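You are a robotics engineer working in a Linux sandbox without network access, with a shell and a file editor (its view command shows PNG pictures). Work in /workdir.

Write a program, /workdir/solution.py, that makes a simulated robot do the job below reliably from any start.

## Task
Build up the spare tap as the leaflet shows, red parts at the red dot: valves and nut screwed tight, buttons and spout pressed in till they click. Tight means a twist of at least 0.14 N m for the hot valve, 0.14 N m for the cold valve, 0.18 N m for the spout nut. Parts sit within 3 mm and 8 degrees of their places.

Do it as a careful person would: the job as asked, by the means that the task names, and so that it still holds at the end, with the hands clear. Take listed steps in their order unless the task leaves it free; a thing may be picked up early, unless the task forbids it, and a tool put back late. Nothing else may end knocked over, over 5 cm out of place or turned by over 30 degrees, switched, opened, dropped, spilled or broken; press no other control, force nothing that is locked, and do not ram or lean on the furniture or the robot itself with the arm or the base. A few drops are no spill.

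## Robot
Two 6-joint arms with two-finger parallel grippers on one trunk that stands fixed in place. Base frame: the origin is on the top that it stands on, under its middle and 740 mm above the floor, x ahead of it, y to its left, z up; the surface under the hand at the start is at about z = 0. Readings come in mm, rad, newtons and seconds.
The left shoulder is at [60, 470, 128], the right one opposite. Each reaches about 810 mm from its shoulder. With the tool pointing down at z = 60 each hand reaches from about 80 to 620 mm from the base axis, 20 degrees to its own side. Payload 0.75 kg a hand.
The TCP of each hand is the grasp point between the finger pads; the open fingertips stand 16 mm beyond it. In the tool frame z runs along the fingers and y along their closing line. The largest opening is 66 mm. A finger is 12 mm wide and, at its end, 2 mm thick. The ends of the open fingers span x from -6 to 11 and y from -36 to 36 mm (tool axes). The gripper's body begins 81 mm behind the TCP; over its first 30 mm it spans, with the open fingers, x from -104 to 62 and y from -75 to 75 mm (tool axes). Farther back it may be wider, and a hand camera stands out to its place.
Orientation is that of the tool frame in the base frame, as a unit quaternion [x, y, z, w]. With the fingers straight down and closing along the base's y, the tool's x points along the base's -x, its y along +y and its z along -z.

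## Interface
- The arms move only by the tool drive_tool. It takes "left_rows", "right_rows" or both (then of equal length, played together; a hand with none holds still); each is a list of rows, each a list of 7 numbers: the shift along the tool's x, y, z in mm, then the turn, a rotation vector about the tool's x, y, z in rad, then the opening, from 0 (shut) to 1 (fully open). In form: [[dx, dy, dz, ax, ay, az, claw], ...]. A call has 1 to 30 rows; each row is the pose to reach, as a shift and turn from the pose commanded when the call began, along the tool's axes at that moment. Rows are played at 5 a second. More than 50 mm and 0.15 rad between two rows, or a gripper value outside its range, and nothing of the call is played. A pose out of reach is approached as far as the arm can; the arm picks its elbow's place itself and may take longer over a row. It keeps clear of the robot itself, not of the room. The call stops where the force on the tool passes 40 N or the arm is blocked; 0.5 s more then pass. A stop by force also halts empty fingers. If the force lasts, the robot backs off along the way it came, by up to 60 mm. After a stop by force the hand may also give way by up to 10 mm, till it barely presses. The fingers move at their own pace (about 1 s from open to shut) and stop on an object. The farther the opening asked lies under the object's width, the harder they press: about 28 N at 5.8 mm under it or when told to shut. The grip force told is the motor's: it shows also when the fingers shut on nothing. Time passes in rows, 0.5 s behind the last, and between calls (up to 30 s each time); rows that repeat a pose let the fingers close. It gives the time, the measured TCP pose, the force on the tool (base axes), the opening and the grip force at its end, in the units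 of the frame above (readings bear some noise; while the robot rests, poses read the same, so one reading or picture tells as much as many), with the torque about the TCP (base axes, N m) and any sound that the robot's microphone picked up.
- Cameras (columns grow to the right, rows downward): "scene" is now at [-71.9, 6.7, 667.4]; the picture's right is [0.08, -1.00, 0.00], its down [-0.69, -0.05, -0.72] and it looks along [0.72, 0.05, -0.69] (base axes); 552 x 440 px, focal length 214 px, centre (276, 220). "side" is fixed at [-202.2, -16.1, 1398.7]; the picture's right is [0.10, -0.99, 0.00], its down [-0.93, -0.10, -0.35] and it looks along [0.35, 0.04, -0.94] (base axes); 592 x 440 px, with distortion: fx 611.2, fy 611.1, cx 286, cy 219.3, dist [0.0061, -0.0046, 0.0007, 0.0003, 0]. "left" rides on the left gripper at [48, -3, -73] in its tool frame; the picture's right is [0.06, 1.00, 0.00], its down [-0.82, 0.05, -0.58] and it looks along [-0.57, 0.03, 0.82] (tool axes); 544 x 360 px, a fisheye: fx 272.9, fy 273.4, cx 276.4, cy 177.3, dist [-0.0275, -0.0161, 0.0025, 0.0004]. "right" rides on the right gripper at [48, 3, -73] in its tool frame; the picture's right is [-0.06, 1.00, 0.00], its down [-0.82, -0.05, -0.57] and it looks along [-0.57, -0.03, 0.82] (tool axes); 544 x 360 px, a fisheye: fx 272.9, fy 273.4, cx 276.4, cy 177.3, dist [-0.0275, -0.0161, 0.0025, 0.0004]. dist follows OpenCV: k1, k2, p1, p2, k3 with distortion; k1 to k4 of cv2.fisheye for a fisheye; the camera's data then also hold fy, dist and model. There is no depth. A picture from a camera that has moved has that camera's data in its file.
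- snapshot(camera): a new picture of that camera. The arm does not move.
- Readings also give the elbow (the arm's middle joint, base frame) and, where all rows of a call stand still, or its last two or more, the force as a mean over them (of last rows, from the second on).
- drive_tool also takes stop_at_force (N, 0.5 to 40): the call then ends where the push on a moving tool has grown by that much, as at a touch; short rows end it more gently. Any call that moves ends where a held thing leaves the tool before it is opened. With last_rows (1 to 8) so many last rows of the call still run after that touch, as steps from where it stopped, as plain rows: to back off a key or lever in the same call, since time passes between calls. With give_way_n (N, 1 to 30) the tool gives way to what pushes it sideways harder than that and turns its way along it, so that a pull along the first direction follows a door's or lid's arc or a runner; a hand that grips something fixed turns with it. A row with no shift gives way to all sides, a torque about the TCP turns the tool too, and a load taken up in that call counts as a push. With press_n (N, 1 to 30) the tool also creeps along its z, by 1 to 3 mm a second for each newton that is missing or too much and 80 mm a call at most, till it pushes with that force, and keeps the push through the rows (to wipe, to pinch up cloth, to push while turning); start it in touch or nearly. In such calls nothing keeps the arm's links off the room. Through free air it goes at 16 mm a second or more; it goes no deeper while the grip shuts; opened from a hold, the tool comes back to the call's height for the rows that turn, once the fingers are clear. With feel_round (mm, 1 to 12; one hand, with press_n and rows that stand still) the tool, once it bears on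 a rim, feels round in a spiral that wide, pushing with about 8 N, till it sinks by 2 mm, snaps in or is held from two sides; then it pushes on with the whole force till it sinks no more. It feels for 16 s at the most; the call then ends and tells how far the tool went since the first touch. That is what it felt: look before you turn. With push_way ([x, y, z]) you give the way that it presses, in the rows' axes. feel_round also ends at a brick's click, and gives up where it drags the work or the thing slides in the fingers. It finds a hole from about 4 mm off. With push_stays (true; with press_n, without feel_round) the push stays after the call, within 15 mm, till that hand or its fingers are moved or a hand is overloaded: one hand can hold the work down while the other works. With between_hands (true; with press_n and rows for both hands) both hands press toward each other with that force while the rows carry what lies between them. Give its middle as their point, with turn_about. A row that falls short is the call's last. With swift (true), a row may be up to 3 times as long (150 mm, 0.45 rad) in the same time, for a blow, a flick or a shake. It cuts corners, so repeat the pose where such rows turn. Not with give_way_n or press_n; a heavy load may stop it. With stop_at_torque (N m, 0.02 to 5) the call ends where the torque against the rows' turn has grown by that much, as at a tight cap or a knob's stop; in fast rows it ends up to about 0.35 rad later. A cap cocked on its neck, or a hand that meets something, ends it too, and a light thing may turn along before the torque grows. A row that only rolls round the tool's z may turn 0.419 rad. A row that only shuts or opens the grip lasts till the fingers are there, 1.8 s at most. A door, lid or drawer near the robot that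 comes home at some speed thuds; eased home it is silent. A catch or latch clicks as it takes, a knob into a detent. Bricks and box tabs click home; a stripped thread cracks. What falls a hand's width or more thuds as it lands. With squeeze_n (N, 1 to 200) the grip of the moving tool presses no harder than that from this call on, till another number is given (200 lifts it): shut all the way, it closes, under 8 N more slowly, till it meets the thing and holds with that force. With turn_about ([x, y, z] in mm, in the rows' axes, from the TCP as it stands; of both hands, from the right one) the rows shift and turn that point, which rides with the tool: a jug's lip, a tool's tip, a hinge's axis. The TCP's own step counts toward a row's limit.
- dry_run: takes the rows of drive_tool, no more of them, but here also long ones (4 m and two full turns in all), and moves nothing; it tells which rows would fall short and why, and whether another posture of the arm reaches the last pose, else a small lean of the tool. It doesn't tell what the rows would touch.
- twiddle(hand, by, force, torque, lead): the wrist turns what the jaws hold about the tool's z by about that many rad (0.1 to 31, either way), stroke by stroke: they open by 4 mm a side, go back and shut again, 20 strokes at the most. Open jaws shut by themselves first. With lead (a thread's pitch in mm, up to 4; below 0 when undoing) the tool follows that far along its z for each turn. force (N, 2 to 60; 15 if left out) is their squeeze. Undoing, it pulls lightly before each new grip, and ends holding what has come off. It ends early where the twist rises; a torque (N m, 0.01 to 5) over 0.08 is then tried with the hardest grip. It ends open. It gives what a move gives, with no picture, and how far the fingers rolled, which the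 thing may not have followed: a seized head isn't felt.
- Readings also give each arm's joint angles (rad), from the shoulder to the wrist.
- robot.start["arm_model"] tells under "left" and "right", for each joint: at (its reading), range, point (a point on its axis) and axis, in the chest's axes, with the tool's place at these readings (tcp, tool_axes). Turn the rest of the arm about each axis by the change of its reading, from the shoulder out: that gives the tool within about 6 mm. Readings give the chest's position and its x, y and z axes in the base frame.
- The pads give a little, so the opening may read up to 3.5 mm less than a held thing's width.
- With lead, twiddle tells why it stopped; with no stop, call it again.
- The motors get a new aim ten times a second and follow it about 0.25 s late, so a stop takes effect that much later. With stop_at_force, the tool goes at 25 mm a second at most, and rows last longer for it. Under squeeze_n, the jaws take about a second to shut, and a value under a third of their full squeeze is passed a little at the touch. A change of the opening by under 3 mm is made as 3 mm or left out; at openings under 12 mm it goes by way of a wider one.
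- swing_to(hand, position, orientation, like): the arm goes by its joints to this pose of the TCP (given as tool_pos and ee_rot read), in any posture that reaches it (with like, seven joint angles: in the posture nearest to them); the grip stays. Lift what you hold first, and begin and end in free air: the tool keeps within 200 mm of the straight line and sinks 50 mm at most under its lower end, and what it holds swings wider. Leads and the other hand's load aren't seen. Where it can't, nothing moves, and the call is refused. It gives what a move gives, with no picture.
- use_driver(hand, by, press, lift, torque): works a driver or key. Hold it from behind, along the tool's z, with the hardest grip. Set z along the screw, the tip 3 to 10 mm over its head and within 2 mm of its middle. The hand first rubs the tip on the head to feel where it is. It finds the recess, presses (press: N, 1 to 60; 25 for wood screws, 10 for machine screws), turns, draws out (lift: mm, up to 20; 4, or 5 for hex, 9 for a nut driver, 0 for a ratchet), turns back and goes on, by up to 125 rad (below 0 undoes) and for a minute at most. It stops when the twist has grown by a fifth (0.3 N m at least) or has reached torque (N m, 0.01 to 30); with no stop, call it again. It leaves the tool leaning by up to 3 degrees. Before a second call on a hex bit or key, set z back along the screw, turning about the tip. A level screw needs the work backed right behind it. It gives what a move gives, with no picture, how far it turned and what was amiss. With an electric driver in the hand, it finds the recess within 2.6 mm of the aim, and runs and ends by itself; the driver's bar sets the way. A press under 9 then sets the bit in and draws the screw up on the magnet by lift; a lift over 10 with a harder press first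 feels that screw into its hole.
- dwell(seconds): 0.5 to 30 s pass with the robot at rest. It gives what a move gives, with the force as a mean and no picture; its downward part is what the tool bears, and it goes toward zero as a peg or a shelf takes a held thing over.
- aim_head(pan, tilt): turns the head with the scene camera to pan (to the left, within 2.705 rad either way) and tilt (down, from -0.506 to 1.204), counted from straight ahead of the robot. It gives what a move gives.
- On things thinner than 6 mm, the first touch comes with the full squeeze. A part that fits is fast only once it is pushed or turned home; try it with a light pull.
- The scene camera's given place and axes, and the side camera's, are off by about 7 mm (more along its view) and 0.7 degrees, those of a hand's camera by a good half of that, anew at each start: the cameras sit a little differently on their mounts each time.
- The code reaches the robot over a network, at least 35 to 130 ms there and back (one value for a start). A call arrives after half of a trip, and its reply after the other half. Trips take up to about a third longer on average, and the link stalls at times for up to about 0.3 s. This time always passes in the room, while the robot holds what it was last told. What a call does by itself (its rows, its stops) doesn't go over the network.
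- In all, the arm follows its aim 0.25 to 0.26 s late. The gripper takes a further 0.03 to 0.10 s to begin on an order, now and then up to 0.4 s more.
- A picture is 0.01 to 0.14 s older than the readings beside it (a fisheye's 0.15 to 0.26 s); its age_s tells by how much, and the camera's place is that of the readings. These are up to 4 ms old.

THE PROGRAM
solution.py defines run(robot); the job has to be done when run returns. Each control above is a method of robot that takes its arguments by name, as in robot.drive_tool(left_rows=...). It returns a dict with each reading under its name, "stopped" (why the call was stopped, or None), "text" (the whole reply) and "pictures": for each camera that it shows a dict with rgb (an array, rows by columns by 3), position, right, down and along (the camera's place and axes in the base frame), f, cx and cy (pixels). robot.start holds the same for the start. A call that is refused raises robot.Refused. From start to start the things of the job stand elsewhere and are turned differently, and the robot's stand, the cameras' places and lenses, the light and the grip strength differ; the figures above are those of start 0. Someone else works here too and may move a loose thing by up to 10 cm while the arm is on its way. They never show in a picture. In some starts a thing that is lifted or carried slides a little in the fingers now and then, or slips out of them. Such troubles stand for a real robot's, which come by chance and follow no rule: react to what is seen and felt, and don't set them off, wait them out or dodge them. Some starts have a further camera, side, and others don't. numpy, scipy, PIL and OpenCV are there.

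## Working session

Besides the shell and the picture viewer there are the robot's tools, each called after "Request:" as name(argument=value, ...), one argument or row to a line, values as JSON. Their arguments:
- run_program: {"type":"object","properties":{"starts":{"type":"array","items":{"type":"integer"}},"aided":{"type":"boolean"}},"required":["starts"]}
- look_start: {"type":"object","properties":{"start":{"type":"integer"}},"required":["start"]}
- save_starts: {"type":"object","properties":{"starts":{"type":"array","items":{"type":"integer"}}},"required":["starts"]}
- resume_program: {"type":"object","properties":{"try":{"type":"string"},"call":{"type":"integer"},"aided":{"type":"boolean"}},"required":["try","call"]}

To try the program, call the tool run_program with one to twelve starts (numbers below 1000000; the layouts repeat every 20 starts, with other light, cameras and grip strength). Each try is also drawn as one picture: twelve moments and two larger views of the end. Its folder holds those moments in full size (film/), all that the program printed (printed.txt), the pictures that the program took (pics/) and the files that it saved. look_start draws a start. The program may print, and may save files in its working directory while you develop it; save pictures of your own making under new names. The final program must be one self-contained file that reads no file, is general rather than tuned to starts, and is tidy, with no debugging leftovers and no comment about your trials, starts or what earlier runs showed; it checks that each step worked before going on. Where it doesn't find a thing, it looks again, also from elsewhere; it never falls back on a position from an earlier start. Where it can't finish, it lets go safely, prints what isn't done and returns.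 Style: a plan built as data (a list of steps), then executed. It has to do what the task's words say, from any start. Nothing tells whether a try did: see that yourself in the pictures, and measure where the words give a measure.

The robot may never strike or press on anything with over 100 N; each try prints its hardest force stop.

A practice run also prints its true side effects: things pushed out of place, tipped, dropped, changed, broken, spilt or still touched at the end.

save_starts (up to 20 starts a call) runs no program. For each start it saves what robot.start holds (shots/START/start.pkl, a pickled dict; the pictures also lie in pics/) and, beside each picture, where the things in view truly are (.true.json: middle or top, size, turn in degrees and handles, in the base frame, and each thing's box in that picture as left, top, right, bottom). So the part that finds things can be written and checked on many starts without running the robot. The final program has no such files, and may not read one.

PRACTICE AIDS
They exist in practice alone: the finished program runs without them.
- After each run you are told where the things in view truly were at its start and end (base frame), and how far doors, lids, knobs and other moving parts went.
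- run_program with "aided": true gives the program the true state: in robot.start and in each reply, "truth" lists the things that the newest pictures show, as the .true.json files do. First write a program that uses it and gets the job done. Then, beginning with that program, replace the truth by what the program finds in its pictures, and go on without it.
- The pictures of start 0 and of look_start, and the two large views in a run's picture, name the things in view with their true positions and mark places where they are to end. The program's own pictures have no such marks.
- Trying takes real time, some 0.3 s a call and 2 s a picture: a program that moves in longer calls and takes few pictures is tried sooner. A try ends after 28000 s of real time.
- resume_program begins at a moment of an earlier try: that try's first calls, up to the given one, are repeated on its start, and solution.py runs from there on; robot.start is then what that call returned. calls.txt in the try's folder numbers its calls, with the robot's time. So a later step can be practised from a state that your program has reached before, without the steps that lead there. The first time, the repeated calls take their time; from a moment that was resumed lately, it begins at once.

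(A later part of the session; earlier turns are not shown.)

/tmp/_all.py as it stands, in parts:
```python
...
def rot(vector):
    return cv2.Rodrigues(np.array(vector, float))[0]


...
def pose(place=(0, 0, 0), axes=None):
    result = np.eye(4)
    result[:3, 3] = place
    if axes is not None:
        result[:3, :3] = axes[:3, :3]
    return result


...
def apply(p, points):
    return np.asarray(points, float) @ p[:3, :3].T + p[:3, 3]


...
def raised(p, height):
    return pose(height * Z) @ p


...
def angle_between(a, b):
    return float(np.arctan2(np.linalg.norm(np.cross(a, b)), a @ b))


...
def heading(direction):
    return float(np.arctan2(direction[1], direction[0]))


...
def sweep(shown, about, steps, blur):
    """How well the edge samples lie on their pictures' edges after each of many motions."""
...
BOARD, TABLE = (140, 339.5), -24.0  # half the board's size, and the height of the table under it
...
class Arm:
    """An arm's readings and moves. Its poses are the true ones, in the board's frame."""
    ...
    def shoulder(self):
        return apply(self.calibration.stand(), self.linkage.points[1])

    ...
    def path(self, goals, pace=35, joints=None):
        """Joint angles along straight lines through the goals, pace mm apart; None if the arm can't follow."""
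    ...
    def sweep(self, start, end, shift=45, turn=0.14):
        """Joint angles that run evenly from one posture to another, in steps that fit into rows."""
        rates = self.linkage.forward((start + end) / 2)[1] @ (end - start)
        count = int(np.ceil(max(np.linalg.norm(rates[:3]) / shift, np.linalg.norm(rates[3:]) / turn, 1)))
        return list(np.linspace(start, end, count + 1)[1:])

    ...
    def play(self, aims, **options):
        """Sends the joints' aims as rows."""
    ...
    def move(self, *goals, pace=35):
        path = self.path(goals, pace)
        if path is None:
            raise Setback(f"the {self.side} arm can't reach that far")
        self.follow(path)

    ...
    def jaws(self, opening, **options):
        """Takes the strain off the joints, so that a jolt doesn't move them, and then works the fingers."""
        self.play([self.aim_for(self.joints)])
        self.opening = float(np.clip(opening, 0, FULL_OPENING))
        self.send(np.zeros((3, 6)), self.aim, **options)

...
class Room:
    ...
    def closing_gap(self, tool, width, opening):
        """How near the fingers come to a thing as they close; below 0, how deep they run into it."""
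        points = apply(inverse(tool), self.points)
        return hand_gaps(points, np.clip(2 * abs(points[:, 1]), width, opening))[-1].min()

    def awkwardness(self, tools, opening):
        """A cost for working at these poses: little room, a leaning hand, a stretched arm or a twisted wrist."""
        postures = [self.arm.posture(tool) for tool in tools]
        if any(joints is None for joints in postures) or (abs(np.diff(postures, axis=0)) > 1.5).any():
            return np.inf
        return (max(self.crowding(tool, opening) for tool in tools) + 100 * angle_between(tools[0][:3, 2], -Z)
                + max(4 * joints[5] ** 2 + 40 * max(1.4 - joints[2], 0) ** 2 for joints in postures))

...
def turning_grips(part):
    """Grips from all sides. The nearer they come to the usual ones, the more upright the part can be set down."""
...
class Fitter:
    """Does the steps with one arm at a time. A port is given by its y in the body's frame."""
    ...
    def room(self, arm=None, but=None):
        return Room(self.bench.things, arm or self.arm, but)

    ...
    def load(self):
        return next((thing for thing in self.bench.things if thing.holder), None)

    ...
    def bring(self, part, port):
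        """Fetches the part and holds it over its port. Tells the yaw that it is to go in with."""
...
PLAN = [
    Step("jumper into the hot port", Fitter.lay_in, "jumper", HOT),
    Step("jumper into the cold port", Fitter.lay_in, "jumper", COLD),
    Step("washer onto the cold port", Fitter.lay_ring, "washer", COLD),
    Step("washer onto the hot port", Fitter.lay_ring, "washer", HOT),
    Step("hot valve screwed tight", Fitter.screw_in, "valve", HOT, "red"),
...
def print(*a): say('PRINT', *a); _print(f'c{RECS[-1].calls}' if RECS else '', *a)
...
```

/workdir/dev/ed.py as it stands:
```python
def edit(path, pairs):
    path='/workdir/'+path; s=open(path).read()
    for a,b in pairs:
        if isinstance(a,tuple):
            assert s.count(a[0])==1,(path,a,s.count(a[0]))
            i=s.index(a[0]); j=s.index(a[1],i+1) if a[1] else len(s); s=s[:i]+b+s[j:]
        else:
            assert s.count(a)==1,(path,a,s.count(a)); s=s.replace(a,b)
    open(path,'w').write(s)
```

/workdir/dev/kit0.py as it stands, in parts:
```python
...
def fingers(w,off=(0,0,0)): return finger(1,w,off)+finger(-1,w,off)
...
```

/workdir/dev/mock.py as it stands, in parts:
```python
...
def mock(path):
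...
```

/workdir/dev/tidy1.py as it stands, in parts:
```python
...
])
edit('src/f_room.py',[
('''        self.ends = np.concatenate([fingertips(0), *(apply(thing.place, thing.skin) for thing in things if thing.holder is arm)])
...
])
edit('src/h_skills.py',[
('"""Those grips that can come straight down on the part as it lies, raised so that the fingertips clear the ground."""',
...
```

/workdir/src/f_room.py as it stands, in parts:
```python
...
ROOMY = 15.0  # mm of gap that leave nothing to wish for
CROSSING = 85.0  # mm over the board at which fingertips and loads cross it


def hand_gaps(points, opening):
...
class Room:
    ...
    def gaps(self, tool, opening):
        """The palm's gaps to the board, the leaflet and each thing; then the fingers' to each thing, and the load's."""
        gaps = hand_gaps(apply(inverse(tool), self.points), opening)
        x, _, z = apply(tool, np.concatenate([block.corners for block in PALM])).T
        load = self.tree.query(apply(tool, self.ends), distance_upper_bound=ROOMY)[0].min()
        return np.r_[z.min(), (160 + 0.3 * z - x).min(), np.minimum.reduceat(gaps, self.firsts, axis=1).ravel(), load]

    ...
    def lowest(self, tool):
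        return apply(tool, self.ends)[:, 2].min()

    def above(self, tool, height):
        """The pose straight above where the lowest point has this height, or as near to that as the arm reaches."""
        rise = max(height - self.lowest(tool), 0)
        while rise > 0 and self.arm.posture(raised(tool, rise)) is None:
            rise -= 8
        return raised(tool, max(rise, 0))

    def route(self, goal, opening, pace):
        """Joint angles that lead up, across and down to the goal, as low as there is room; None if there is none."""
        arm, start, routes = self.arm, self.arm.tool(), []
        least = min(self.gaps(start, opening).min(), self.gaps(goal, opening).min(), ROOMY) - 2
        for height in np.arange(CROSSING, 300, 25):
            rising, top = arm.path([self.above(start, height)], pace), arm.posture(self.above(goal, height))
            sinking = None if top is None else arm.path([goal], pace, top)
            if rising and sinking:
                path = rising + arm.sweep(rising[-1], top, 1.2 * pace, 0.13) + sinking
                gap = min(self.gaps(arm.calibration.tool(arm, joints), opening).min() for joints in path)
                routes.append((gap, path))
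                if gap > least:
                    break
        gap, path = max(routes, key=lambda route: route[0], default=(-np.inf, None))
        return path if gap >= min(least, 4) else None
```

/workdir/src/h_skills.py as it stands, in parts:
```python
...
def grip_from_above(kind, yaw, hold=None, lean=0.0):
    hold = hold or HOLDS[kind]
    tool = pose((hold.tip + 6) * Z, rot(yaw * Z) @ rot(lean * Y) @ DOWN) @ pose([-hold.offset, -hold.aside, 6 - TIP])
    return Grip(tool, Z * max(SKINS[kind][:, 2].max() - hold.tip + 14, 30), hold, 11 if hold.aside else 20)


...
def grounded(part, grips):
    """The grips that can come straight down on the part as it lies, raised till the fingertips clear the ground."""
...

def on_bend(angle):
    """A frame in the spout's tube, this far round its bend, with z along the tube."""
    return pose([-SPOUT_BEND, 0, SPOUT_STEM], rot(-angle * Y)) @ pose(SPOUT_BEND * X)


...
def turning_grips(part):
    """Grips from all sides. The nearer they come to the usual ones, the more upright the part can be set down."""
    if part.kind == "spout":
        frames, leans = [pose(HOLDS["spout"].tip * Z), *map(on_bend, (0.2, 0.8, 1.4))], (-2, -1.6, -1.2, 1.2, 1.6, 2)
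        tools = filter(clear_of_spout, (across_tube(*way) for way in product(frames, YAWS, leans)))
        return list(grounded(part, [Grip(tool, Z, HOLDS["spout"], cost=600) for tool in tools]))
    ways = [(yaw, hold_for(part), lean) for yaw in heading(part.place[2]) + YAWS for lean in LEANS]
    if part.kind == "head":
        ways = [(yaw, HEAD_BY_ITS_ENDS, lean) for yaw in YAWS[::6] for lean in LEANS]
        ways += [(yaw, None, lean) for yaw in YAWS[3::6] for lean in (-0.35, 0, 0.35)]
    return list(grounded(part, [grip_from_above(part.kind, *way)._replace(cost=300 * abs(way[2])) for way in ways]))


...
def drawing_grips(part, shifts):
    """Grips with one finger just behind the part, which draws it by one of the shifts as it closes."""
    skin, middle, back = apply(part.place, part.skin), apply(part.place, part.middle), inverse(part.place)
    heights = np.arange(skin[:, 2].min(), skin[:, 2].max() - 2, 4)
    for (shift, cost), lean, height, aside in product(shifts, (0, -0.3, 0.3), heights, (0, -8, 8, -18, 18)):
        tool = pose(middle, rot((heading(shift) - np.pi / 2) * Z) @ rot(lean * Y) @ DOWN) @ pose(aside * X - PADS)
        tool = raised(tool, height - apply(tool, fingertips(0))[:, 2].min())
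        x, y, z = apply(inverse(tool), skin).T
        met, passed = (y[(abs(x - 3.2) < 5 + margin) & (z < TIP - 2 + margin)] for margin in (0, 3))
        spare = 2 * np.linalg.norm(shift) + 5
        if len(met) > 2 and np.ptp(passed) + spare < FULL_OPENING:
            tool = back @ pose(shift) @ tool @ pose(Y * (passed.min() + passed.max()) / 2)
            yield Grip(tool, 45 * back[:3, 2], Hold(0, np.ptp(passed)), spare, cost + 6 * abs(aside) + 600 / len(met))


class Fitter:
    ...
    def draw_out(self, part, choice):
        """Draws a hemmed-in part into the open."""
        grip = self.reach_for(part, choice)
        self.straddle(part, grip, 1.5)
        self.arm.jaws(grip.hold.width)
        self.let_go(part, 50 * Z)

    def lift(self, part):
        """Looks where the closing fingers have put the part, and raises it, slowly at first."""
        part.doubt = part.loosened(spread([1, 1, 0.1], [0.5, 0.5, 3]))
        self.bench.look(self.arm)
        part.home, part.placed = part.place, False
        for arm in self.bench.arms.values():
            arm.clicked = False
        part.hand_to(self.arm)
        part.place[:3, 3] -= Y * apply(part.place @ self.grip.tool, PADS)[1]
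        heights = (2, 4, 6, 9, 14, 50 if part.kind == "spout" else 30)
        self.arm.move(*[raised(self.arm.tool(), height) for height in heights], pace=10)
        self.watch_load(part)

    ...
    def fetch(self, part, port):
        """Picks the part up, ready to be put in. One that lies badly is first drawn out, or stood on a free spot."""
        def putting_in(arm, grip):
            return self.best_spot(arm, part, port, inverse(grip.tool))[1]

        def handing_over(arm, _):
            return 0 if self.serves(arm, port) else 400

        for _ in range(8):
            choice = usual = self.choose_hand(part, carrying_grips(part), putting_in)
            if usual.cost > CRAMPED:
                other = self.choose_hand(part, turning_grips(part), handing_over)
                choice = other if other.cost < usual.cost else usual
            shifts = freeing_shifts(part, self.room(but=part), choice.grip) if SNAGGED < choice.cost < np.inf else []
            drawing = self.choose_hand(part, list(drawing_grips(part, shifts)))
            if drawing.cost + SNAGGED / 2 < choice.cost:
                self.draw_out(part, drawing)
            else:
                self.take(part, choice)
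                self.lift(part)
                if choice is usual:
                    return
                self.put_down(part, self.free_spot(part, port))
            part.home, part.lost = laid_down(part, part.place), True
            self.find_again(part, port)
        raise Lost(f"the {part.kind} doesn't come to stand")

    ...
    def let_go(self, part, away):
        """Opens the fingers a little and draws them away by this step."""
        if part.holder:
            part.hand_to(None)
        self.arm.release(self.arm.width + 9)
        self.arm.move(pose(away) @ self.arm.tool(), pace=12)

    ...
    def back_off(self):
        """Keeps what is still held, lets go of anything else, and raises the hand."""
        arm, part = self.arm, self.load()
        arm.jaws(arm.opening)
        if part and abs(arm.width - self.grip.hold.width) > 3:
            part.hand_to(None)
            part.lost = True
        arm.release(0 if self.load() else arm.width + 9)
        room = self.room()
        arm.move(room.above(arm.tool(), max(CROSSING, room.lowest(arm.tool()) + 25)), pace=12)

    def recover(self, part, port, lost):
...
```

View /workdir/v/a.png

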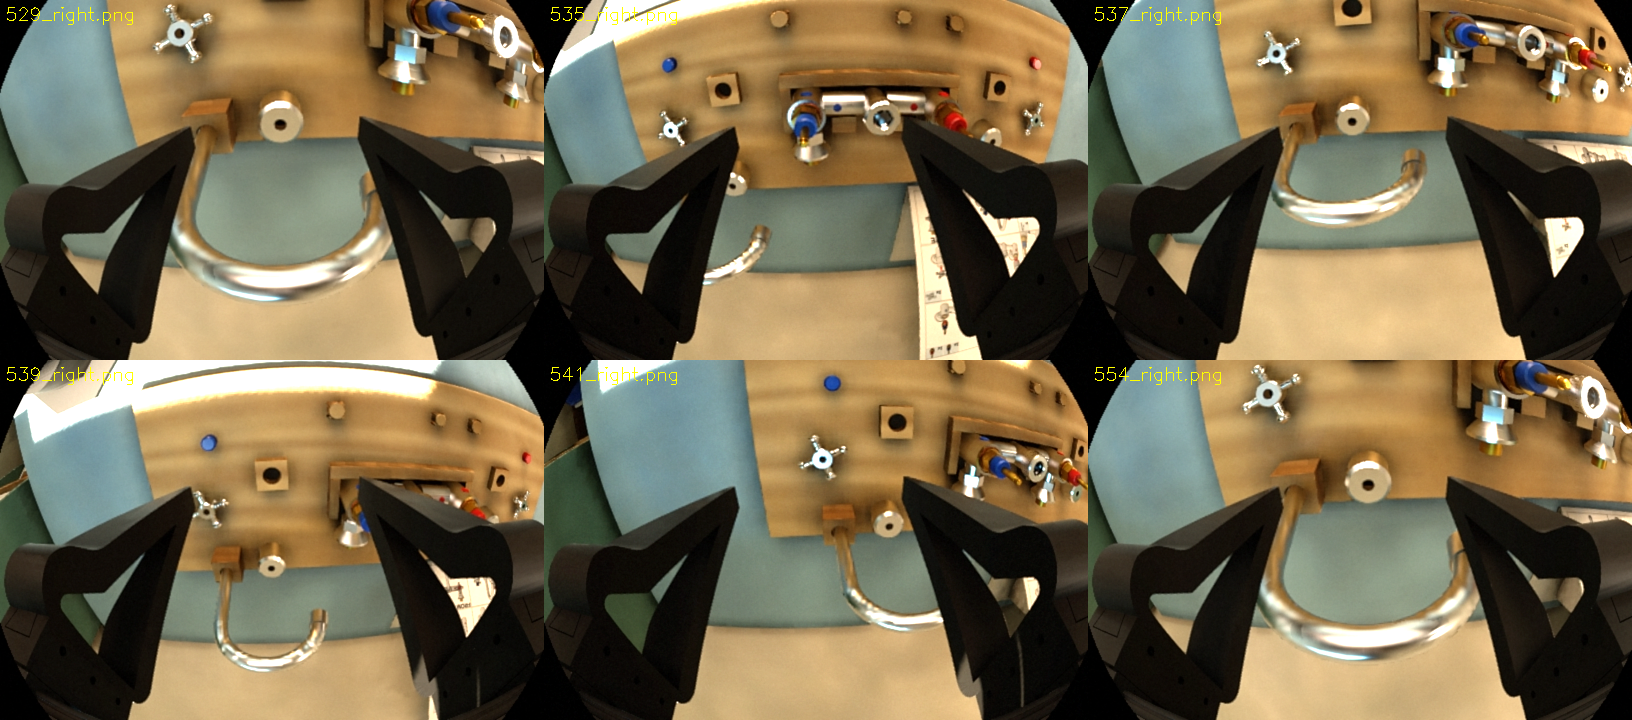

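```bash
cd /workdir/dev; export OMP_NUM_THREADS=1 OPENBLAS_NUM_THREADS=1; cat > w7.py <<'EOF'
"""shroud under the arch"""
from mock import *
f,spare,hot=mock('/workdir/runs/079_start517/ck_8.pkl'); b=f.bench; P=lib._print
P([(t.kind,t.place[:2,3].round().tolist()) for t in b.things if not t.placed])
s=[t for t in b.things if t.kind=='spout'][0]; P(s.place.round(2))
side=np.sign(s.place[1,3])
v=[t for t in b.things if t.kind=='shroud' and t.place[1,3]*side>0][0]
v.place=pose(apply(s.place,[-52,0,0])*[1,1,0]); P(v.place[:3,3])
arm=b.arms['left' if side>0 else 'right']; room=f.room(arm,but=v); P(arm.shoulder())
t0=time.time(); n=0
for g in sorted(turning_grips(v),key=lambda g:g.cost):
    if g.spare<20: continue
    tools=[v.place@pose(s*g.approach)@g.tool for s in (0,.5,1,1.5)]
    a=[room.awkwardness([t],57) for t in tools]
    if a[0]<np.inf:
        P(f'{g.cost:.0f} lean{np.degrees(angle_between(tools[0][:3,2],-Z)):.0f} to {np.degrees(heading(-tools[0][:3,2])):.0f} x{tools[0][2,0]:.1f}',np.round(a),round(room.closing_gap(tools[0],37,57)))
P(time.time()-t0)
EOF
python3 w7.py
```

```text
[('board', [0.0, 0.0]), ('body', [10.0, -0.0]), ('spout', [112.0, -243.0]), ('spout stand', [111.0, -241.0]), ('shroud', [55.0, 165.0]), ('shroud', [55.0, -165.0]), ('head', [25.0, 260.0]), ('head', [25.0, -259.0]), ('valve stand', [-14.0, 176.0]), ('valve stand', [-15.0, -176.0]), ('seal', [11.0, 0.0]), ('seal stand', [-90.0, 36.0]), ('washer', [11.0, -75.0]), ('washer', [11.0, 74.0]), ('washer stand', [-91.0, -101.0]), ('washer stand', [-89.0, 100.0]), ('button', [-60.0, 245.0]), ('button', [-60.0, -244.0])]
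[[   0.     1.    -0.   111.8]
 [  -1.     0.     0.  -243.2]
 [   0.     0.     1.     0.9]
 [   0.     0.     0.     1. ]]
[ 111.4 -191.3   -0. ]
[-260.3 -449.5  104.9]
157 lean30 to 180 x0.5 [283. 339.  inf  inf] -8
157 lean30 to -165 x0.5 [560. 606.  inf  inf] -13
209 lean40 to 150 x0.6 [642.  inf  inf  inf] -2
209 lean40 to 165 x0.6 [151. 147. 357.  inf] -4
209 lean40 to 180 x0.6 [226. 142. 241.  inf] -5
209 lean40 to -165 x0.6 [433. 378. 521.  inf] -12
3.4481403827667236
```

```bash
cd /workdir; python3 - <<'EOF'
import json,glob
fs=sorted(glob.glob('shots/*/pics/*scene.true.json'))[:20]
names=set()
for f in fs:
    d=json.load(open(f)); d=d if isinstance(d,list) else d.get('things',d)
    for t in d: names.add(t['name'])
print(len(fs),names)
EOF
grep -n "STANDS\|stand" src/e_bench.py src/g_finding.py src/b_picture.py | head -20; grep -n "^def box" -A8 src/a_geometry.py;  grep -n "^def prism" -A14 src/a_geometry.py; grep -n "^class Block" -A45 src/a_geometry.py
```

```text
20 {'valve jumper', 'spout seal', 'hot valve', 'index button', 'cross head', 'fibre washer', 'spout nut', 'mixer body', 'swan neck spout', 'cold valve', 'valve shroud'}
src/e_bench.py:26:        self.holder = self.stand = self.home = None
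src/e_bench.py:39:        """Its doubt with some play added: about its foot where it stands, and about the pads where it is held."""
src/e_bench.py:96:            standing = np.array([thing.holder is not self.arm for thing in outlines])[owner]
src/e_bench.py:97:            rates = [-edges.rates(eye) * standing[:, None]]
src/e_bench.py:112:        self.match = matches[standing].sum() / (standing.sum() + 10)
src/g_finding.py:21:    """The spout may lean in its stand."""
src/g_finding.py:26:    """For each tile of the board, the places where the edges look most like the standing part; the best first."""
src/g_finding.py:29:    rest = STANDS[part.kind].rest if part.kind in STANDS else 0
src/g_finding.py:74:    """Whether one of the things stands at this place already."""
src/g_finding.py:81:    """Finds at different free spots where the part may be standing; the best first."""
src/g_finding.py:150:    turns = Rotation.from_quat(chance.standard_normal((6000, 4)) * chance.choice([[1, 1, 1, 1], [0, 0, 1, 1]], 6000))
src/g_finding.py:200:    at last also where it may have been standing all along."""
src/b_picture.py:10:SCATTER = np.random.default_rng(0).standard_normal((120000, 6))
258:def box(x0, x1, y0, y1, low, high, uprights=True):
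259-    return prism([(x0, y0), (x1, y0), (x1, y1), (x0, y1)], low, high, uprights)
260-
261-
262-def rod(a, b, radius, outline=True):
263-    a, b = np.array(a, float), np.array(b, float)
264-    length = np.linalg.norm(b - a)
265-    return Turned([(0, 0), (radius, 0), (radius, length), (0, length)], along(a, b - a), outline)
266-
252:def prism(outline, low, high, uprights=True):
253-    top = [(x, y, high) for x, y in outline]
254-    foot = [(x, y, low) for x, y in outline]
255-    return Block(top + foot, list(zip(top, top[1:] + top[:1])) + (list(zip(top, foot)) if uprights else []))
256-
257-
258-def box(x0, x1, y0, y1, low, high, uprights=True):
259-    return prism([(x0, y0), (x1, y0), (x1, y1), (x0, y1)], low, high, uprights)
260-
261-
262-def rod(a, b, radius, outline=True):
263-    a, b = np.array(a, float), np.array(b, float)
264-    length = np.linalg.norm(b - a)
265-    return Turned([(0, 0), (radius, 0), (radius, length), (0, length)], along(a, b - a), outline)
266-
218:class Block:
219-    """A convex solid, given by its corners, and the pairs of points between which it shows edges."""
220-
221-    def __init__(self, corners, lines=(), frame=None):
222-        self.frame = np.eye(4) if frame is None else frame
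223-        self.corners = np.array(corners, float)
224-        self.planes = np.unique(ConvexHull(self.corners).equations.round(6), axis=0)
225-        self.middle = self.corners.mean(0)
226-        self.size = np.linalg.norm(self.corners - self.middle, axis=1).max()
227-        self.lines = []
228-        for a, b in np.array(lines, float).reshape(-1, 2, 3):
229-            touching = abs(self.planes @ np.r_[(a + b) / 2, 1]) < 1e-3
230-            self.lines.append((a, b, unit(self.planes[touching, :3].sum(0))))
231-
232-    def edges(self, eye, spacing):
233-        return [line_samples(a, b, outward, eye, 2 * spacing) for a, b, outward in self.lines]
234-
235-    def skin(self):
236-        return np.concatenate([np.linspace(a, b, int(np.linalg.norm(b - a) / 7) + 2) - inset * outward * [1, 1, 0]
237-                               for a, b, outward in self.lines for inset in ((0, 8) if outward[2] > 0.5 else (0,))])
238-
239-    def gaps(self, points):
240-        """About how far each point lies outside."""
241-        return (self.planes[:, :3] @ points.T + self.planes[:, 3:]).max(0)
242-
243-    def hides(self, eye, points):
244-        outside = points @ self.planes[:, :3].T + self.planes[:, 3]
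245-        rate = (eye - points) @ self.planes[:, :3].T
246-        t = -outside / np.where(abs(rate) < 1e-9, 1e-9, rate)
247-        enter = np.where(rate < 0, t, 0).max(1)
248-        leave = np.where(rate >= 0, t, 1).min(1)
249-        return np.maximum(enter, 0) < np.minimum(leave, 1)
250-
251-
252-def prism(outline, low, high, uprights=True):
253-    top = [(x, y, high) for x, y in outline]
254-    foot = [(x, y, low) for x, y in outline]
255-    return Block(top + foot, list(zip(top, top[1:] + top[:1])) + (list(zip(top, foot)) if uprights else []))
256-
257-
258-def box(x0, x1, y0, y1, low, high, uprights=True):
259-    return prism([(x0, y0), (x1, y0), (x1, y1), (x0, y1)], low, high, uprights)
260-
261-
262-def rod(a, b, radius, outline=True):
263-    a, b = np.array(a, float), np.array(b, float)
```

```bash
cd /workdir; cat src/g_finding.py; sed -n 1,75p src/e_bench.py
```

```text
# ---------------------------------------------------------------------------
# Finding parts anywhere on the board
# ---------------------------------------------------------------------------

YAWS = np.radians(np.arange(0, 360, 15))
TILE = 56.0
TILES = TILE * np.array([(x, y, 0) for x in np.arange(-2, 3) for y in np.arange(-5.5, 6)])
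ROUND = np.array([(x, side * y, 0) for side in (1, -1) for x, y in ((-20, 60), (65, 165), (-62, 165), (0, 260))])
FINDING_ORDER = ["spout", "shroud", "head", "nut", "valve", "seal", "washer", "button", "jumper"]  # look-alikes last
AROUND = [pose([x, y, 0]) for x in (0, -8, 8) for y in (0, -8, 8)]
SURE = 5.0  # the evidence for a find that needs no closer look

# The hand's pose from what it looks at.
OVERVIEW, CLOSE_UP = pose([-25, 0, 229], DOWN), pose([-40, 0, 60], DOWN)
SIDE_VIEW = pose([-135, 0, -33], rot(-0.44 * Y) @ DOWN)


def rough_doubt(kind):
    """The spout may lean in its stand."""
    return spread([2, 2, 0.2], [2.5, 2.5, 4], about=150 * Z) if kind == "spout" else spread([2, 2, 0.2], [0.1, 0.1, 4])


def guesses(pictures, part):
    """For each tile of the board, the places where the edges look most like the standing part; the best first."""
    spout = part.kind == "spout"
    solids, pitch, blur, spacing = (part.solids[1:], 4, 3, 0.025) if spout else (part.solids, 2, 1.5, 0.012)
    rest = STANDS[part.kind].rest if part.kind in STANDS else 0
    yaws = {"head": YAWS[:6], "spout": YAWS}.get(part.kind, [0])
    span = np.arange(-TILE / 2, TILE / 2, pitch)
    steps = np.array([(x, y, 0, 0, 0, 0) for x in span for y in span])
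    found = []
    for place in (pose(tile + rest * Z, rot(yaw * Z)) for tile in TILES for yaw in yaws):
        scores = np.zeros(len(steps))
        for picture, rows in showings(pictures, solids, place, (), spacing):
            scores += np.maximum(sweep([(picture, rows)], place[:3, 3], steps, blur), 0) ** 2 * len(rows)
        found.append((scores.max(), stepped(place, steps[scores.argmax()])))
    return [place for _, place in sorted(found, key=lambda guess: -guess[0])]


def evidence(find):
    return max(find.match, 0) ** 2 * find.samples


def scenery_of(things):
    return [(thing.solids, thing.place) for thing in things]


def weigh(pictures, part, place, things):
    """Fits the part near a place in each picture by itself, and tells how well they show it."""
    finds = [locate([picture], part.solids, place, rough_doubt(part.kind), scenery_of(things)) for picture in pictures]
    places, matches, samples, _ = zip(*finds)
    step = np.average([step_to(place, fitted) for fitted in places], 0, [evidence(find) + 1e-9 for find in finds])
    match = np.dot(matches, samples) / (sum(samples) + 8)
    return Find(stepped(place, step), match, sum(samples), rough_doubt(part.kind) / 3)


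def redness(pictures, kind, place, things):
    """How much redder than blue the paint at a place is."""
    radius, height = PAINT[kind]
    ring = apply(place, np.c_[radius * np.cos(YAWS), radius * np.sin(YAWS), np.full(len(YAWS), height)])
    tones = [picture.sample(picture.pixels(ring)[None])[0][in_sight(picture, ring + Z, scenery_of(things))]
             for picture in pictures]
    return np.median(np.concatenate([np.zeros((1, 3)), *tones]) @ [0, 0.5, 1 / 0.7])


def colour_at(pictures, kind, place, things):
    if kind in PAINT:
        return "red" if redness(pictures, kind, place, things) > 0.4 else "blue"


def taken(place, things):
    """Whether one of the things stands at this place already."""
    skins = np.concatenate([apply(thing.place, thing.skin) for thing in things])
    skins = skins[(skins[:, 2] > 1) & (skins[:, 2] < 70)]
    return np.linalg.norm(skins[:, :2] - place[:2, 3], axis=1).min() < 8


def candidates(pictures, part, things):
    """Finds at different free spots where the part may be standing; the best first."""
    finds = []
    for place in guesses(pictures, part):
        if len(finds) < 12 and not taken(place, things) and all(abs(step_to(place, f.place)).max() > 4 for f in finds):
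            finds.append(weigh(pictures, part, place, things))
    finds.sort(key=evidence, reverse=True)
    return [find for rank, find in enumerate(finds)
            if all(np.linalg.norm(apply(find.place - better.place, part.middle)) > 18 for better in finds[:rank])]


# ---------------------------------------------------------------------------
# Finding a part that has got away, however it lies: by what is new in the pictures
# ---------------------------------------------------------------------------

CELL, CORNER, CELLS = 4.0, np.array([-260, -440, -23]), np.array([120, 220, 46])  # a grid of the space round the board


def discount(picture, things):
    """Makes little of what is new in a picture where these things account for it."""
    eye, rays = picture.eye[:3, 3], picture.rays(np.indices(picture.rgb.shape[1::-1]).T)
    covered = np.zeros(picture.change.shape, np.uint8)
    for thing in things:
        covered |= hidden_by(thing.solids, thing.place, eye, eye + 900 * rays.reshape(-1, 3)).reshape(covered.shape)
    picture.change[cv2.dilate(covered, np.ones((5, 5))) > 0] *= 0.4


def novelty(pictures, points, scenery):
    """For each point, the sum of how new it looks in the pictures that show it, and their number."""
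    seen = np.array([in_sight(picture, points, scenery) for picture in pictures])
    change = np.array([picture.change[picture.nearest(picture.pixels(points))] for picture in pictures])
    return (seen * change).sum(0), seen.sum(0)


def unlikeness(part, a, b):
    """How far apart two places of a part are, in mm, where a turn about its axis counts only if it shows."""
    size = np.ptp(part.skin, axis=0)
    marks = [0 * Z, size[2] * Z] + [-size[0] * X] * (part.kind == "spout")
    turn = wrap(heading((inverse(a) @ b)[:3, 0]), np.pi / 2) * (part.kind == "head")
    return max(np.linalg.norm(apply(a, marks) - apply(b, marks), axis=1).max(),
               size[1] / 2 * max(abs(turn), np.linalg.norm(np.cross(a[:3, 2], b[:3, 2]))))


def distinct(part, places, apart, most):
    chosen = []
    for place in places:
        if len(chosen) < most and all(unlikeness(part, place, other) > apart for other in chosen):
            chosen.append(place)
    return chosen


def new_lumps(pictures, scenery, size):
    """Lumps of space, up to a size, that look new from all sides. Each is a grid of how new its cells look."""
    points = CORNER + CELL * np.indices(CELLS).reshape(3, -1).T
    hints = sum(picture.change[picture.nearest(picture.pixels(points))] for picture in pictures) > 0.5
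    total, count = novelty(pictures, points[hints], scenery)
    space = np.zeros(CELLS)
    space.flat[hints] = total / (count + 1)
    for _ in range(8):
        peak = points[gaussian_filter(space ** 4, 0.7).argmax()]
        distance = np.linalg.norm(points - peak, axis=1).reshape(CELLS)
        yield space * (distance < size)
        space[distance < 0.8 * size] = 0
        if space.max() < 0.3:
            break


def filling_places(part, lump, chance):
    """Places at which the part lies most within a lump; the best first."""
    skin, weights = chance.permutation(part.skin)[:80] - part.middle, lump.ravel() ** 4 + 1e-12
    turns = Rotation.from_quat(chance.standard_normal((6000, 4)) * chance.choice([[1, 1, 1, 1], [0, 0, 1, 1]], 6000))
    cells = np.transpose(np.unravel_index(chance.choice(lump.size, 6000, p=weights / weights.sum()), CELLS))
    middles, scores = CORNER + CELL * cells - turns.apply(chance.choice(skin, 6000)), np.zeros(6000)
    for reach in np.linspace(1, 0.2, 12):
        new_turns = Rotation.from_rotvec(chance.normal(0, 0.2 * reach, middles.shape)) * turns
        new_middles = middles + chance.normal(0, 4 * reach, middles.shape)
        cells = (skin @ new_turns.inv().as_matrix() + new_middles[:, None] - CORNER) / CELL
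        new_scores = map_coordinates(lump, cells.T, order=1).mean(0)
        better = new_scores > scores
        turns[better], middles[better], scores[better] = new_turns[better], new_middles[better], new_scores[better]
        kept = np.argsort(-scores)[:int(0.85 * len(scores))]
        turns, middles, scores = turns[kept], middles[kept], scores[kept]
    return [pose(middle, axes) @ pose(-part.middle) for middle, axes in zip(middles, turns.as_matrix())]


def ground(points):
    return np.where((abs(points[..., :2]) < BOARD).all(-1), 0, TABLE)


def laid_down(part, place):
    """The place where the part comes to rest on the board or the table, if it turns but little."""
    faces = ConvexHull(part.skin - part.middle).equations
    normals, middle = faces[:, :3] @ place[:3, :3].T, apply(place, part.middle)
    normal = normals[np.argmax(faces[:, 3] - 200 * np.maximum(normals[:, 2], -0.92))]
    place = nudge(np.r_[0, 0, 0, rotvec(turn_onto(normal, -Z))], middle) @ place
    return raised(place, ground(middle) - apply(place, part.skin)[:, 2].min())


def flipped(part, place):
    return place @ pose(part.skin[:, 2].max() * Z, rot(np.pi * X))


def fits_near(pictures, part, places, scenery):
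    """Fits the part near each place, both freely and at rest on the ground, which counts for more; the best first."""
    def fit(place, shift, turn):
        find = locate(pictures, part.solids, place, spread(shift, turn, place[:3, :3] @ part.middle), scenery)
        skin = apply(find.place, part.skin)
        return find if (skin[:, 2] > ground(skin) - 8).mean() > 0.9 else find._replace(match=0.0)

    rough = sorted((fit(place, 2.5, 8) for place in places), key=evidence, reverse=True)
    places = distinct(part, [find.place for find in rough], 4, 8)
    places = places[:3] + [flipped(part, place) for place in places[:3]] + places[3:]
    free = [fit(place, 1, 4) for place in places]
    places = [laid_down(part, place) for place in places if apply(place, part.skin)[:, 2].min() < 12]
    laid = [fit(place, [2.5, 2.5, 0.2], [0.2, 0.2, 6]) for place in distinct(part, places, 4, 8)]
    return sorted(free + [find._replace(samples=1.4 * find.samples) for find in laid], key=evidence, reverse=True)


def leads(pictures, part, seat, things, chance):
    """Lists of places at which the part may be: each in a new lump, at its seat or at its home, the best list first;
    at last also where it may have been standing all along."""
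    scenery, found = scenery_of(things), []
    lumps = new_lumps(pictures, scenery, np.linalg.norm(np.ptp(part.skin, axis=0)) + 10)
    homes, seats = ([place @ pose(axes=rot(yaw * Z)) for yaw in YAWS] for place in (part.home, seat))
    for rank, places in enumerate([homes, seats, *(filling_places(part, lump, chance) for lump in lumps)]):
        places = distinct(part, places, 8, 24)
        finds = fits_near(pictures, part, places, scenery)
        total, count = novelty(pictures, apply(finds[0].place, part.skin), scenery)
        new = total.sum() / (count.sum() + 1) if rank else 0.8
        if new > 0.25:
            found.append((evidence(finds[0]) * new ** 2, [find.place for find in finds] + places))
    yield from (places for _, places in sorted(found, key=lambda lead: -lead[0]))
    yield from ([step @ find.place for step in AROUND] for find in candidates(pictures, part, things)[:2])


# ---------------------------------------------------------------------------
# The bench: where the things are, kept up to date from the hands' pictures
# ---------------------------------------------------------------------------

# How far a thing may move between two pictures.
STANDING = spread([0.25, 0.25, 0.05], [0.05, 0.05, 0.1])
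FIXTURES = {"board": 0 * STANDING, "body": spread([0.15, 0.15, 0], [0, 0, 0.03])}
IN_HAND = spread([0.03, 0.1, 0.4], [0.4, 0.4, 0.3])

PADS = np.array([2.4, 0, 12])  # the middle of a grip in the tool's frame
SWELLING = 0.02  # the share by which a shiny part may look bigger or smaller than it is
FAIR_MATCH, FAINT_MATCH = 0.12, 0.07  # how well a thing's edges match where it is surely, and possibly, seen


class Thing:
    """A thing's place and doubt are in the board's frame or, while an arm holds it, in that tool's frame.
    Its home is where it was last picked up; it is placed once the hand has brought it all the way into its port.
    Its misses are the tool's poses in the grips that have failed since the last good one."""

    def __init__(self, kind, place=None, doubt=None, colour=None):
        self.kind, self.colour, self.solids, self.skin = kind, colour, SHAPES[kind], SKINS[kind]
        self.middle = self.skin.mean(0)
        self.place, self.doubt = place, doubt
        self.holder = self.stand = self.home = None
        self.placed = self.lost = False
        self.match, self.misses = 0.0, []

    def where(self):
        return self.place if self.holder is None else self.holder.tool() @ self.place

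    def hand_to(self, holder):
        place, self.holder = self.where(), holder
        self.place = place if holder is None else inverse(holder.tool()) @ place
        self.doubt = self.loosened(spread([0.35, 0.3, 0.6], [1, 2, 1]), 0)

    def loosened(self, play, kept=1):
        """Its doubt with some play added: about its foot where it stands, and about the pads where it is held."""
        return kept * self.doubt + (about_point(play, PADS - self.place[:3, 3]) if self.holder else play)


class Sighting:
    """A fit of a hand's camera, and of all things in its view, to one picture."""

    def __init__(self, things, arm, picture, camera_doubt):
        self.arm, self.picture = arm, picture
        picture.fingers = [(finger_shape(arm.width), inverse(arm.mount))]
        self.expected = picture.eye = arm.tool() @ arm.mount
        self.places = {thing: thing.place for thing in things}
        self.doubts = {thing: thing.loosened(IN_HAND if thing.holder else FIXTURES.get(thing.kind, STANDING))
                       for thing in things}
        self.matches, self.samples, self.match, self.camera_doubt = {}, {}, 0.0, camera_doubt
        firm = [thing for thing in things if not thing.holder and np.trace(thing.doubt[:3, :3]) < 5]
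        self.search_camera(firm)
        self.search_things([thing for thing in things if thing not in firm])
        self.refine(things, camera_doubt)

    def frame(self, thing):
        if thing.holder is self.arm:
            return self.picture.eye @ inverse(self.arm.mount)
        return thing.holder.tool() if thing.holder else np.eye(4)

    def where(self, thing):
        return self.frame(thing) @ self.places[thing]

    def scenery(self, but=None):
        return [(thing.solids, self.where(thing)) for thing in self.places if thing is not but]

    def outlines(self, things):
        found = {thing: visible_edges(self.picture, thing.solids, self.where(thing), self.scenery(thing))
                 for thing in things}
        return {thing: rows for thing, rows in found.items() if len(rows) >= 8}

    def search_camera(self, things):
```

```bash
cd /workdir; export OMP_NUM_THREADS=1 OPENBLAS_NUM_THREADS=1; rm -rf dev/old9; cp -r src dev/old9; python3 - <<'EOF'
import sys; sys.path.insert(0,'dev')
from ed import edit
edit('src/h_skills.py',[
('''def on_bend(angle):''','''def also_slanting(part, grips):
    """The grips, and the leaning ones again with the hand coming along its fingers, which gets it under the spout."""
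    grips = list(grips)
    return grips + [grip._replace(approach=-SLANT * grip.tool[:3, 2], cost=grip.cost + 200)
                    for grip in grips if (part.place @ grip.tool)[2, 2] > -0.95]


def on_bend(angle):'''),
('''    return list(grounded(part, [grip_from_above(part.kind, *way)._replace(cost=300 * abs(way[2])) for way in ways]))
''','''    grips = [grip_from_above(part.kind, *way)._replace(cost=300 * abs(way[2])) for way in ways]
    return also_slanting(part, grounded(part, grips))
'''),
('product(shifts, (0, -0.3, 0.3), heights','product(shifts, (0, -0.3, 0.3, -0.6, 0.6), heights'),
('list(drawing_grips(part, shifts))','also_slanting(part, drawing_grips(part, shifts))'),
('''        self.arm.jaws(grip.hold.width)
        self.let_go(part, 50 * Z)
''','''        self.arm.jaws(grip.hold.width)
        self.let_go(part, part.place[:3, :3] @ grip.approach)
'''),
('''        part.home, part.placed = part.place, False
        for arm''','''        part.home, part.placed = part.place, False
        tool, away = self.arm.tool(), 50 * Z if part.kind == "spout" else part.place[:3, :3] @ self.grip.approach
        for arm'''),
('''        heights = (2, 4, 6, 9, 14, 50 if part.kind == "spout" else 30)
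        self.arm.move(*[raised(self.arm.tool(), height) for height in heights], pace=10)
''','''        self.arm.move(*[raised(tool, height) for height in (2, 4, 6, 9, 14)], pose(away) @ tool, pace=10)
'''),
('''        arm.move(room.above(arm.tool(), max(CROSSING, room.lowest(arm.tool()) + 25)), pace=12)
''','''        tool = room.in_the_open(arm.tool(), arm.width)
        arm.move(tool, room.above(tool, max(CROSSING, room.lowest(tool) + 25)), pace=12)
'''),
])
edit('src/f_room.py',[
('''fingertips and loads cross it
''','''fingertips and loads cross it
SLANT = 70.0  # mm that a leaning hand goes along its fingers to get under an overhang, or out from there
'''),
('''    def route(self''','''    def in_the_open(self, tool, opening):
        """The pose from which the hand can rise: this one or, under an overhang, one farther back along the fingers."""
        def gap(way):
            return min(self.gaps(pose(share * way) @ tool, opening)[:-1].min() for share in np.linspace(10, SLANT, 7))

        return tool @ pose(-SLANT * Z) if gap(Z) < min(gap(-tool[:3, 2]) - 3, 2) else tool

    def route(self'''),
])
EOF
grep -n "cost + 6 \* abs(aside)" src/h_skills.py; cat dev/w2.py; cat dev/lib.py | head -20; cat dev/final.sh
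```

```text
170:            yield Grip(tool, 45 * back[:3, 2], Hold(0, np.ptp(passed)), spare, cost + 6 * abs(aside) + 600 / len(met))
"""parts at rest against the jig or the body: is there a free grip?"""
from mock import *
kind=sys.argv[1]; N=int(sys.argv[2]); n={'jumper':1,'washer':2,'valve':5,'seal':6,'nut':7,'shroud':8,'head':11,'button':12}[kind]
f,spare,hot=mock(f'/workdir/runs/{os.environ.get("R","067_start71")}/ck_{n}.pkl'); b=f.bench; P=lib._print
v=min([t for t in spare if t.kind==kind],key=lambda t:t.place[1,3]); others=[t for t in b.things if t is not v]; port=PLAN[n].port*hot
def dense(solid):
    if isinstance(solid,Turned):
        rings=np.concatenate([np.linspace(a,c,int(np.linalg.norm(c-a)/2)+1,endpoint=False) for a,c in zip(solid.corners,np.roll(solid.corners,-1,0))])
        return np.array([(r*np.cos(a),r*np.sin(a),z) for r,z in rings for a in np.linspace(0,6.283,int(3*r)+3,endpoint=False)])
    return solid.skin()
own=np.concatenate([apply(s.frame,dense(s)) for s in v.solids])
tree=cKDTree(np.concatenate([apply(t.place@s.frame,dense(s)) for t in others[1:] for s in t.solids]))
def hits(place):
    p=apply(place,own); return min(s.gaps(p).min() for s in b.board.solids[1:])<0 or tree.query(p,distance_upper_bound=2)[0].min()<1.2
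def cases(N):
    rng=np.random.default_rng(3)
    if kind=='valve': yield pickle.load(open('v211.pkl','rb'))
    while N:
        tilt=rng.choice({'valve':[1.6],'jumper':[0,1.8,1.8],'washer':[0],'seal':[0],'head':[0,3.14]}.get(kind,[0,1.57,3.14]))
        place=laid_down(v,pose([rng.uniform(-70,70),rng.uniform(-170,-30),30],rot(rng.uniform(0,6.3)*Z)@rot(tilt*Y)@rot(rng.uniform(0,6.3)*Z)))
        if hits(place): continue
        m=apply(place,v.middle); way=unit((np.array([10,-60,0])-m)*[1,1,0]); gap=rng.choice([0,0,2,5])
        for _ in range(200):
            if hits(pose((gap+.5)*way)@place): break
            place=pose(.5*way)@place
        N-=1; yield place
if __name__=='__main__':
  for k,place in enumerate(cases(N)):
    if len(sys.argv)>3 and str(k) not in sys.argv[3:]: continue
    v.place=place; t0=time.time()
    choice=usual=f.choose_hand(v,carrying_grips(v),lambda a,g:f.best_spot(a,v,port,inverse(g.tool))[1])
    if usual[0]>CRAMPED: choice=min(usual,f.choose_hand(v,turning_grips(v),lambda a,g:400*(not f.serves(a,port))),key=lambda c:c[0])
    drawn=choice[0]>SNAGGED
    if drawn: P(f'[{choice[0]:.0f}]',end=''); choice=f.choose_hand(v,list(drawing_grips(v,freeing_shifts(v,f.room(but=v),choice.grip) if choice.grip else [])))
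    c,a,g=choice; line=f'{k} at{apply(place,v.middle)[:2].round()} t{np.degrees(tilt_of(place)):.0f} {c:.0f}'
    if c<np.inf:
        room=f.room(a,but=v); T=place@pose(getattr(g,'shift',0*Z))@g.tool; w=min(g.hold.width+g.spare,66)
        gap=hand_gaps(apply(inverse(T),np.r_[tree.data,np.concatenate([np.linspace(p,q,80) for s in b.board.solids[1:] for p,q,_ in s.lines])]),w)[-1].min()
        line+=f' own{g.cost:.0f} cg{room.closing_gap(T,g.hold.width,w):.1f} gap{gap:.1f}'+(f' way{T[:2,1]} tip{apply(T,fingertips(0))[:,2].min():.0f} w{g.hold.width:.0f} by{(g.spare-5)/2:.0f}' if drawn else '')
        if gap>0.3 and not drawn and len(sys.argv)<4: P('.',end=''); continue
    P(line,f'{time.time()-t0:.0f}s')
import glob,pickle,sys,os,time
_src=''.join(open(f).read() for f in sorted(glob.glob('/workdir/src/[a-y]_*.py')))+open('/workdir/dev/devfoot.py').read()
open('/tmp/_all.py','w').write(_src)
exec(compile(_src,'/tmp/_all.py','exec'))
Bench.look=_look
class Fake:
    Refused=Exception
    def __init__(s,n=0): s.start=pickle.load(open(f'/workdir/shots/{n}/start.pkl','rb'))
_B=[]
def loadlook(f,when='after'):
    r=pickle.load(open(f,'rb')); shot=dict(r['shot']); shot['rgb']=cv2.imdecode(shot['rgb'],1); c=Picture(shot)
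    if not _B: _B.append(Bench(Fake()))
    b=copy.copy(_B[0]); b.calibration=copy.copy(b.calibration); b.arms={k:copy.copy(a) for k,a in b.arms.items()}
    for a in b.arms.values(): a.calibration=b.calibration
    set_state(b,r[when]); a=b.arms[r['side']]; c.eye=r['eye'] if when=='after' else a.tool()@a.mount; c.name=f.split('/')[-1][:-4]+' '+r['side']; c.rec=r; c.fingers=[(finger_shape(a.width),inverse(a.mount))]
    return b,a,c
def loadsnap(f):
    r=pickle.load(open(f,'rb')); h=list(r['pictures'])[0]; c=Picture(r['pictures'][h]); c.truth=r.get('truth'); c.state=r.get('state'); c.hand=h; c.name=f.split('/')[-1][:-4]
    c.told=c.eye.copy()
    return c
#!/bin/bash
cd /workdir; cat src/[a-y]_*.py > solution.py; python3 -m py_compile solution.py; wc -l solution.py
```

```bash
cd /workdir/dev; export OMP_NUM_THREADS=1 OPENBLAS_NUM_THREADS=1; cat > w8.py <<'EOF'
"""parts moved by up to 10 cm: does fetch get them, and with what least gaps?"""
from mock import *
P=lib._print
kind=sys.argv[1]; n={'jumper':1,'nut':7,'shroud':8,'head':11,'button':12}[kind]
RUN=os.environ.get('R','079_start517')
gaps=[]; play=Arm.play
def checked(a,aims,**o):
    room=f.room(a,but=v); names=[t.kind for t in f.bench.things if not t.holder and t is not v]
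    for aim in [x for s,e in zip([a.aim,*aims],aims) for x in a.sweep(s,e,8)]:
        g=room.gaps(a.calibration.tool(a,aim),max(a.width,a.opening)); m=g[2:-1].reshape(5,-1)
        gaps.append((m[:4].min(),names[m[:4].min(0).argmin()],m[4].min(),names[m[4].argmin()],g[:2].min()))
    play(a,aims,**o)
Arm.play=checked
def again(s,part,port): part.lost=False; part.place=part.home
Fitter.find_again=again
draw=Fitter.draw_out
def drawn(s,part,choice):
    draw(s,part,choice); g=choice.grip; part.place=pose((part.place@g.tool)[:3,1]*(g.spare-5)/2)@part.place; acts.append(f'draw{choice.cost:.0f}')
Fitter.draw_out=drawn
take=Fitter.take
def taken_(s,part,choice):
    if choice.grip: g=choice.grip; acts.append(f'take{choice.cost:.0f}/l{np.degrees(angle_between((part.place@g.tool)[:3,2],-Z)):.0f}'+'s'*int(abs((part.place[:3,:3]@g.approach)[:2]).max()>1))
    take(s,part,choice)
Fitter.take=taken_
if len(sys.argv)>2 and sys.argv[2][0]=='[': spots=eval(sys.argv[2])
else: spots=None
rng=np.random.default_rng(int(os.environ.get('SEED',0)))
k=0
while k<(len(spots) if spots else int(sys.argv[2])):
    f,spare,hot=mock(f'/workdir/runs/{RUN}/ck_{n}.pkl'); b=f.bench
    v=min([t for t in spare if t.kind==kind],key=lambda t:t.place[1,3])
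    if spots: v.place=pose([*spots[k][:2],0],rot(np.radians((list(spots[k])+[0])[2])*Z))
    else:
        v.place=pose(v.place[:3,3]+rng.uniform(30,100)*rot(rng.uniform(0,6.3)*Z)@X,rot(rng.uniform(0,6.3)*Z))
        sk=apply(v.place,v.skin); pts=f.room(b.arms['left'],but=v).points; pts=pts[(pts[:,2]>1)&(pts[:,2]<50)]
        if (abs(sk[:,:2])>BOARD).any() or cKDTree(pts[:,:2]).query(sk[:,:2])[0].min()<5: continue
    k+=1; gaps.clear(); acts=[]; t0=time.time(); at=v.place[:2,3].round().tolist()+[round(np.degrees(heading(v.place[:3,0])))]
    try: f.bring(v,PLAN[n].port*hot); res='ok'
    except Setback as e: res='FAIL '+str(e)
    g=[min(gaps,key=lambda g:g[i]) for i in (0,2,4)] if gaps else None
    if res=='ok' and len(acts)==1 and g[0][0]>3 and g[1][2]>0 and not spots: P('.',end='',flush=True); continue
    P(at,res,*acts,g and f'palm{g[0][0]:.0f} {g[0][1]} fing{g[1][2]:.0f} {g[1][3]} gr{g[2][4]:.0f}',f'{time.time()-t0:.0f}s',flush=True)
EOF
(timeout 500 python3 w8.py shroud "[(111,-191),(108,-183),(111,-160),(111,-130),(90,-190),(80,-160),(60,-243),(70,-215),(120,-175)]" > /tmp/a.txt 2>&1 &
timeout 500 python3 w8.py head "[(105,-185,0),(105,-185,45),(105,-185,20),(85,-195,10),(55,-243,0),(55,-243,45),(75,-290,20),(105,-300,0)]" > /tmp/b.txt 2>&1; wait); cat /tmp/a.txt /tmp/b.txt
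```

```text
[111.0, -191.0, 0] ok take1063/l40s take0/l0 palm-0 spout fing-5 spout gr15 62s
[108.0, -183.0, 0] ok take541/l40s take0/l0 palm13 valve stand fing2 spout stand gr15 60s
[111.0, -160.0, 0] ok take578/l40s take0/l0 palm8 spout fing7 spout gr15 62s
[111.0, -130.0, 0] FAIL no hand gets at the shroud None 50s
[90.0, -190.0, 0] ok take321/l40 take0/l0 palm9 spout fing3 spout stand gr15 58s
[80.0, -160.0, 0] ok take301/l30 take0/l0 palm4 spout fing6 spout gr47 56s
[60.0, -243.0, 0] ok take81/l17 palm5 spout fing2 spout gr81 6s
[70.0, -215.0, 0] ok take224/l30 take0/l0 palm11 spout fing5 head gr47 53s
[120.0, -175.0, 0] ok take621/l40s take0/l0 palm6 valve stand fing2 spout gr15 61s
[105.0, -185.0, 0] FAIL the right hand finds no free way take3922/l40 palm84 spout fing12 valve gr112 82s
[105.0, -185.0, 45] FAIL the right hand finds no free way take2904/l20 palm84 spout fing12 valve gr112 119s
[105.0, -185.0, 20] FAIL the right hand finds no free way draw1279 palm10 board fing7 spout gr26 219s
```

```bash
cd /workdir/dev; export OMP_NUM_THREADS=1 OPENBLAS_NUM_THREADS=1; (timeout 280 python3 w8.py head 40 > /tmp/b.txt 2>&1 &
timeout 280 python3 -m cProfile -o /tmp/prof w8.py shroud "[(111,-191)]" ; python3 -c "
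import pstats; pstats.Stats('/tmp/prof').sort_stats('cumtime').print_stats(28)" | grep -E "_all|w8" | awk '{print $1,$2,$4,$6}'; wait); cat /tmp/b.txt
```

```text
[111.0, -191.0, 0] ok take1063/l40s take0/l0 palm-0 spout fing-5 spout gr15 96s
1 0.000 100.043 w8.py:1(<module>)
1 0.000 96.340 /tmp/_all.py:1974(bring)
1 0.001 95.922 /tmp/_all.py:1851(fetch)
14 0.001 95.717 /tmp/_all.py:2373(g)
3300 0.067 93.345 /tmp/_all.py:1163(awkwardness)
10783 0.194 90.719 /tmp/_all.py:784(posture)
5 0.000 79.300 /tmp/_all.py:1839(choose_hand)
10 0.015 79.074 /tmp/_all.py:1767(best_grip)
2160 0.071 79.034 /tmp/_all.py:1769(cost)
10860 0.081 77.514 /tmp/_all.py:704(joints_for)
10862 1.098 72.228 /tmp/_all.py:656(solve)
243042 9.100 65.027 /tmp/_all.py:646(forward)
1534920 4.532 19.861 /tmp/_all.py:55(nudge)
1 0.015 15.902 /tmp/_all.py:1878(free_spot)
181787 0.772 15.663 /tmp/_all.py:61(step_to)
1020 0.013 15.147 /tmp/_all.py:1881(cost)
181925 3.310 12.788 /tmp/_all.py:31(rotvec)
21935 0.121 12.778 /tmp/_all.py:699(tool)
38837 0.247 10.968 /tmp/_all.py:694(bend)
1537786 0.944 10.143 /tmp/_all.py:27(rot)
1579633 2.151 5.362 /tmp/_all.py:35(pose)
........[56.0, -216.0, 163] ok take154/l20 take0/l0 palm10 spout fing10 valve stand gr61 18s
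[43.0, -204.0, 33] FAIL the right hand finds no free way take185/l0 palm84 spout fing12 valve gr112 1s
[66.0, -274.0, 132] ok take151/l20 take1/l0 palm21 spout fing6 spout stand gr45 17s
..[65.0, -266.0, -39] ok take195/l20 take0/l0 palm9 spout fing10 board gr61 17s
....[38.0, -168.0, 45] FAIL the right hand finds no free way take171/l0 palm84 spout fing12 valve gr112 1s
...[75.0, -290.0, 16] ok take80/l10 take0/l0 palm15 shroud fing3 spout stand gr28 17s
.
```

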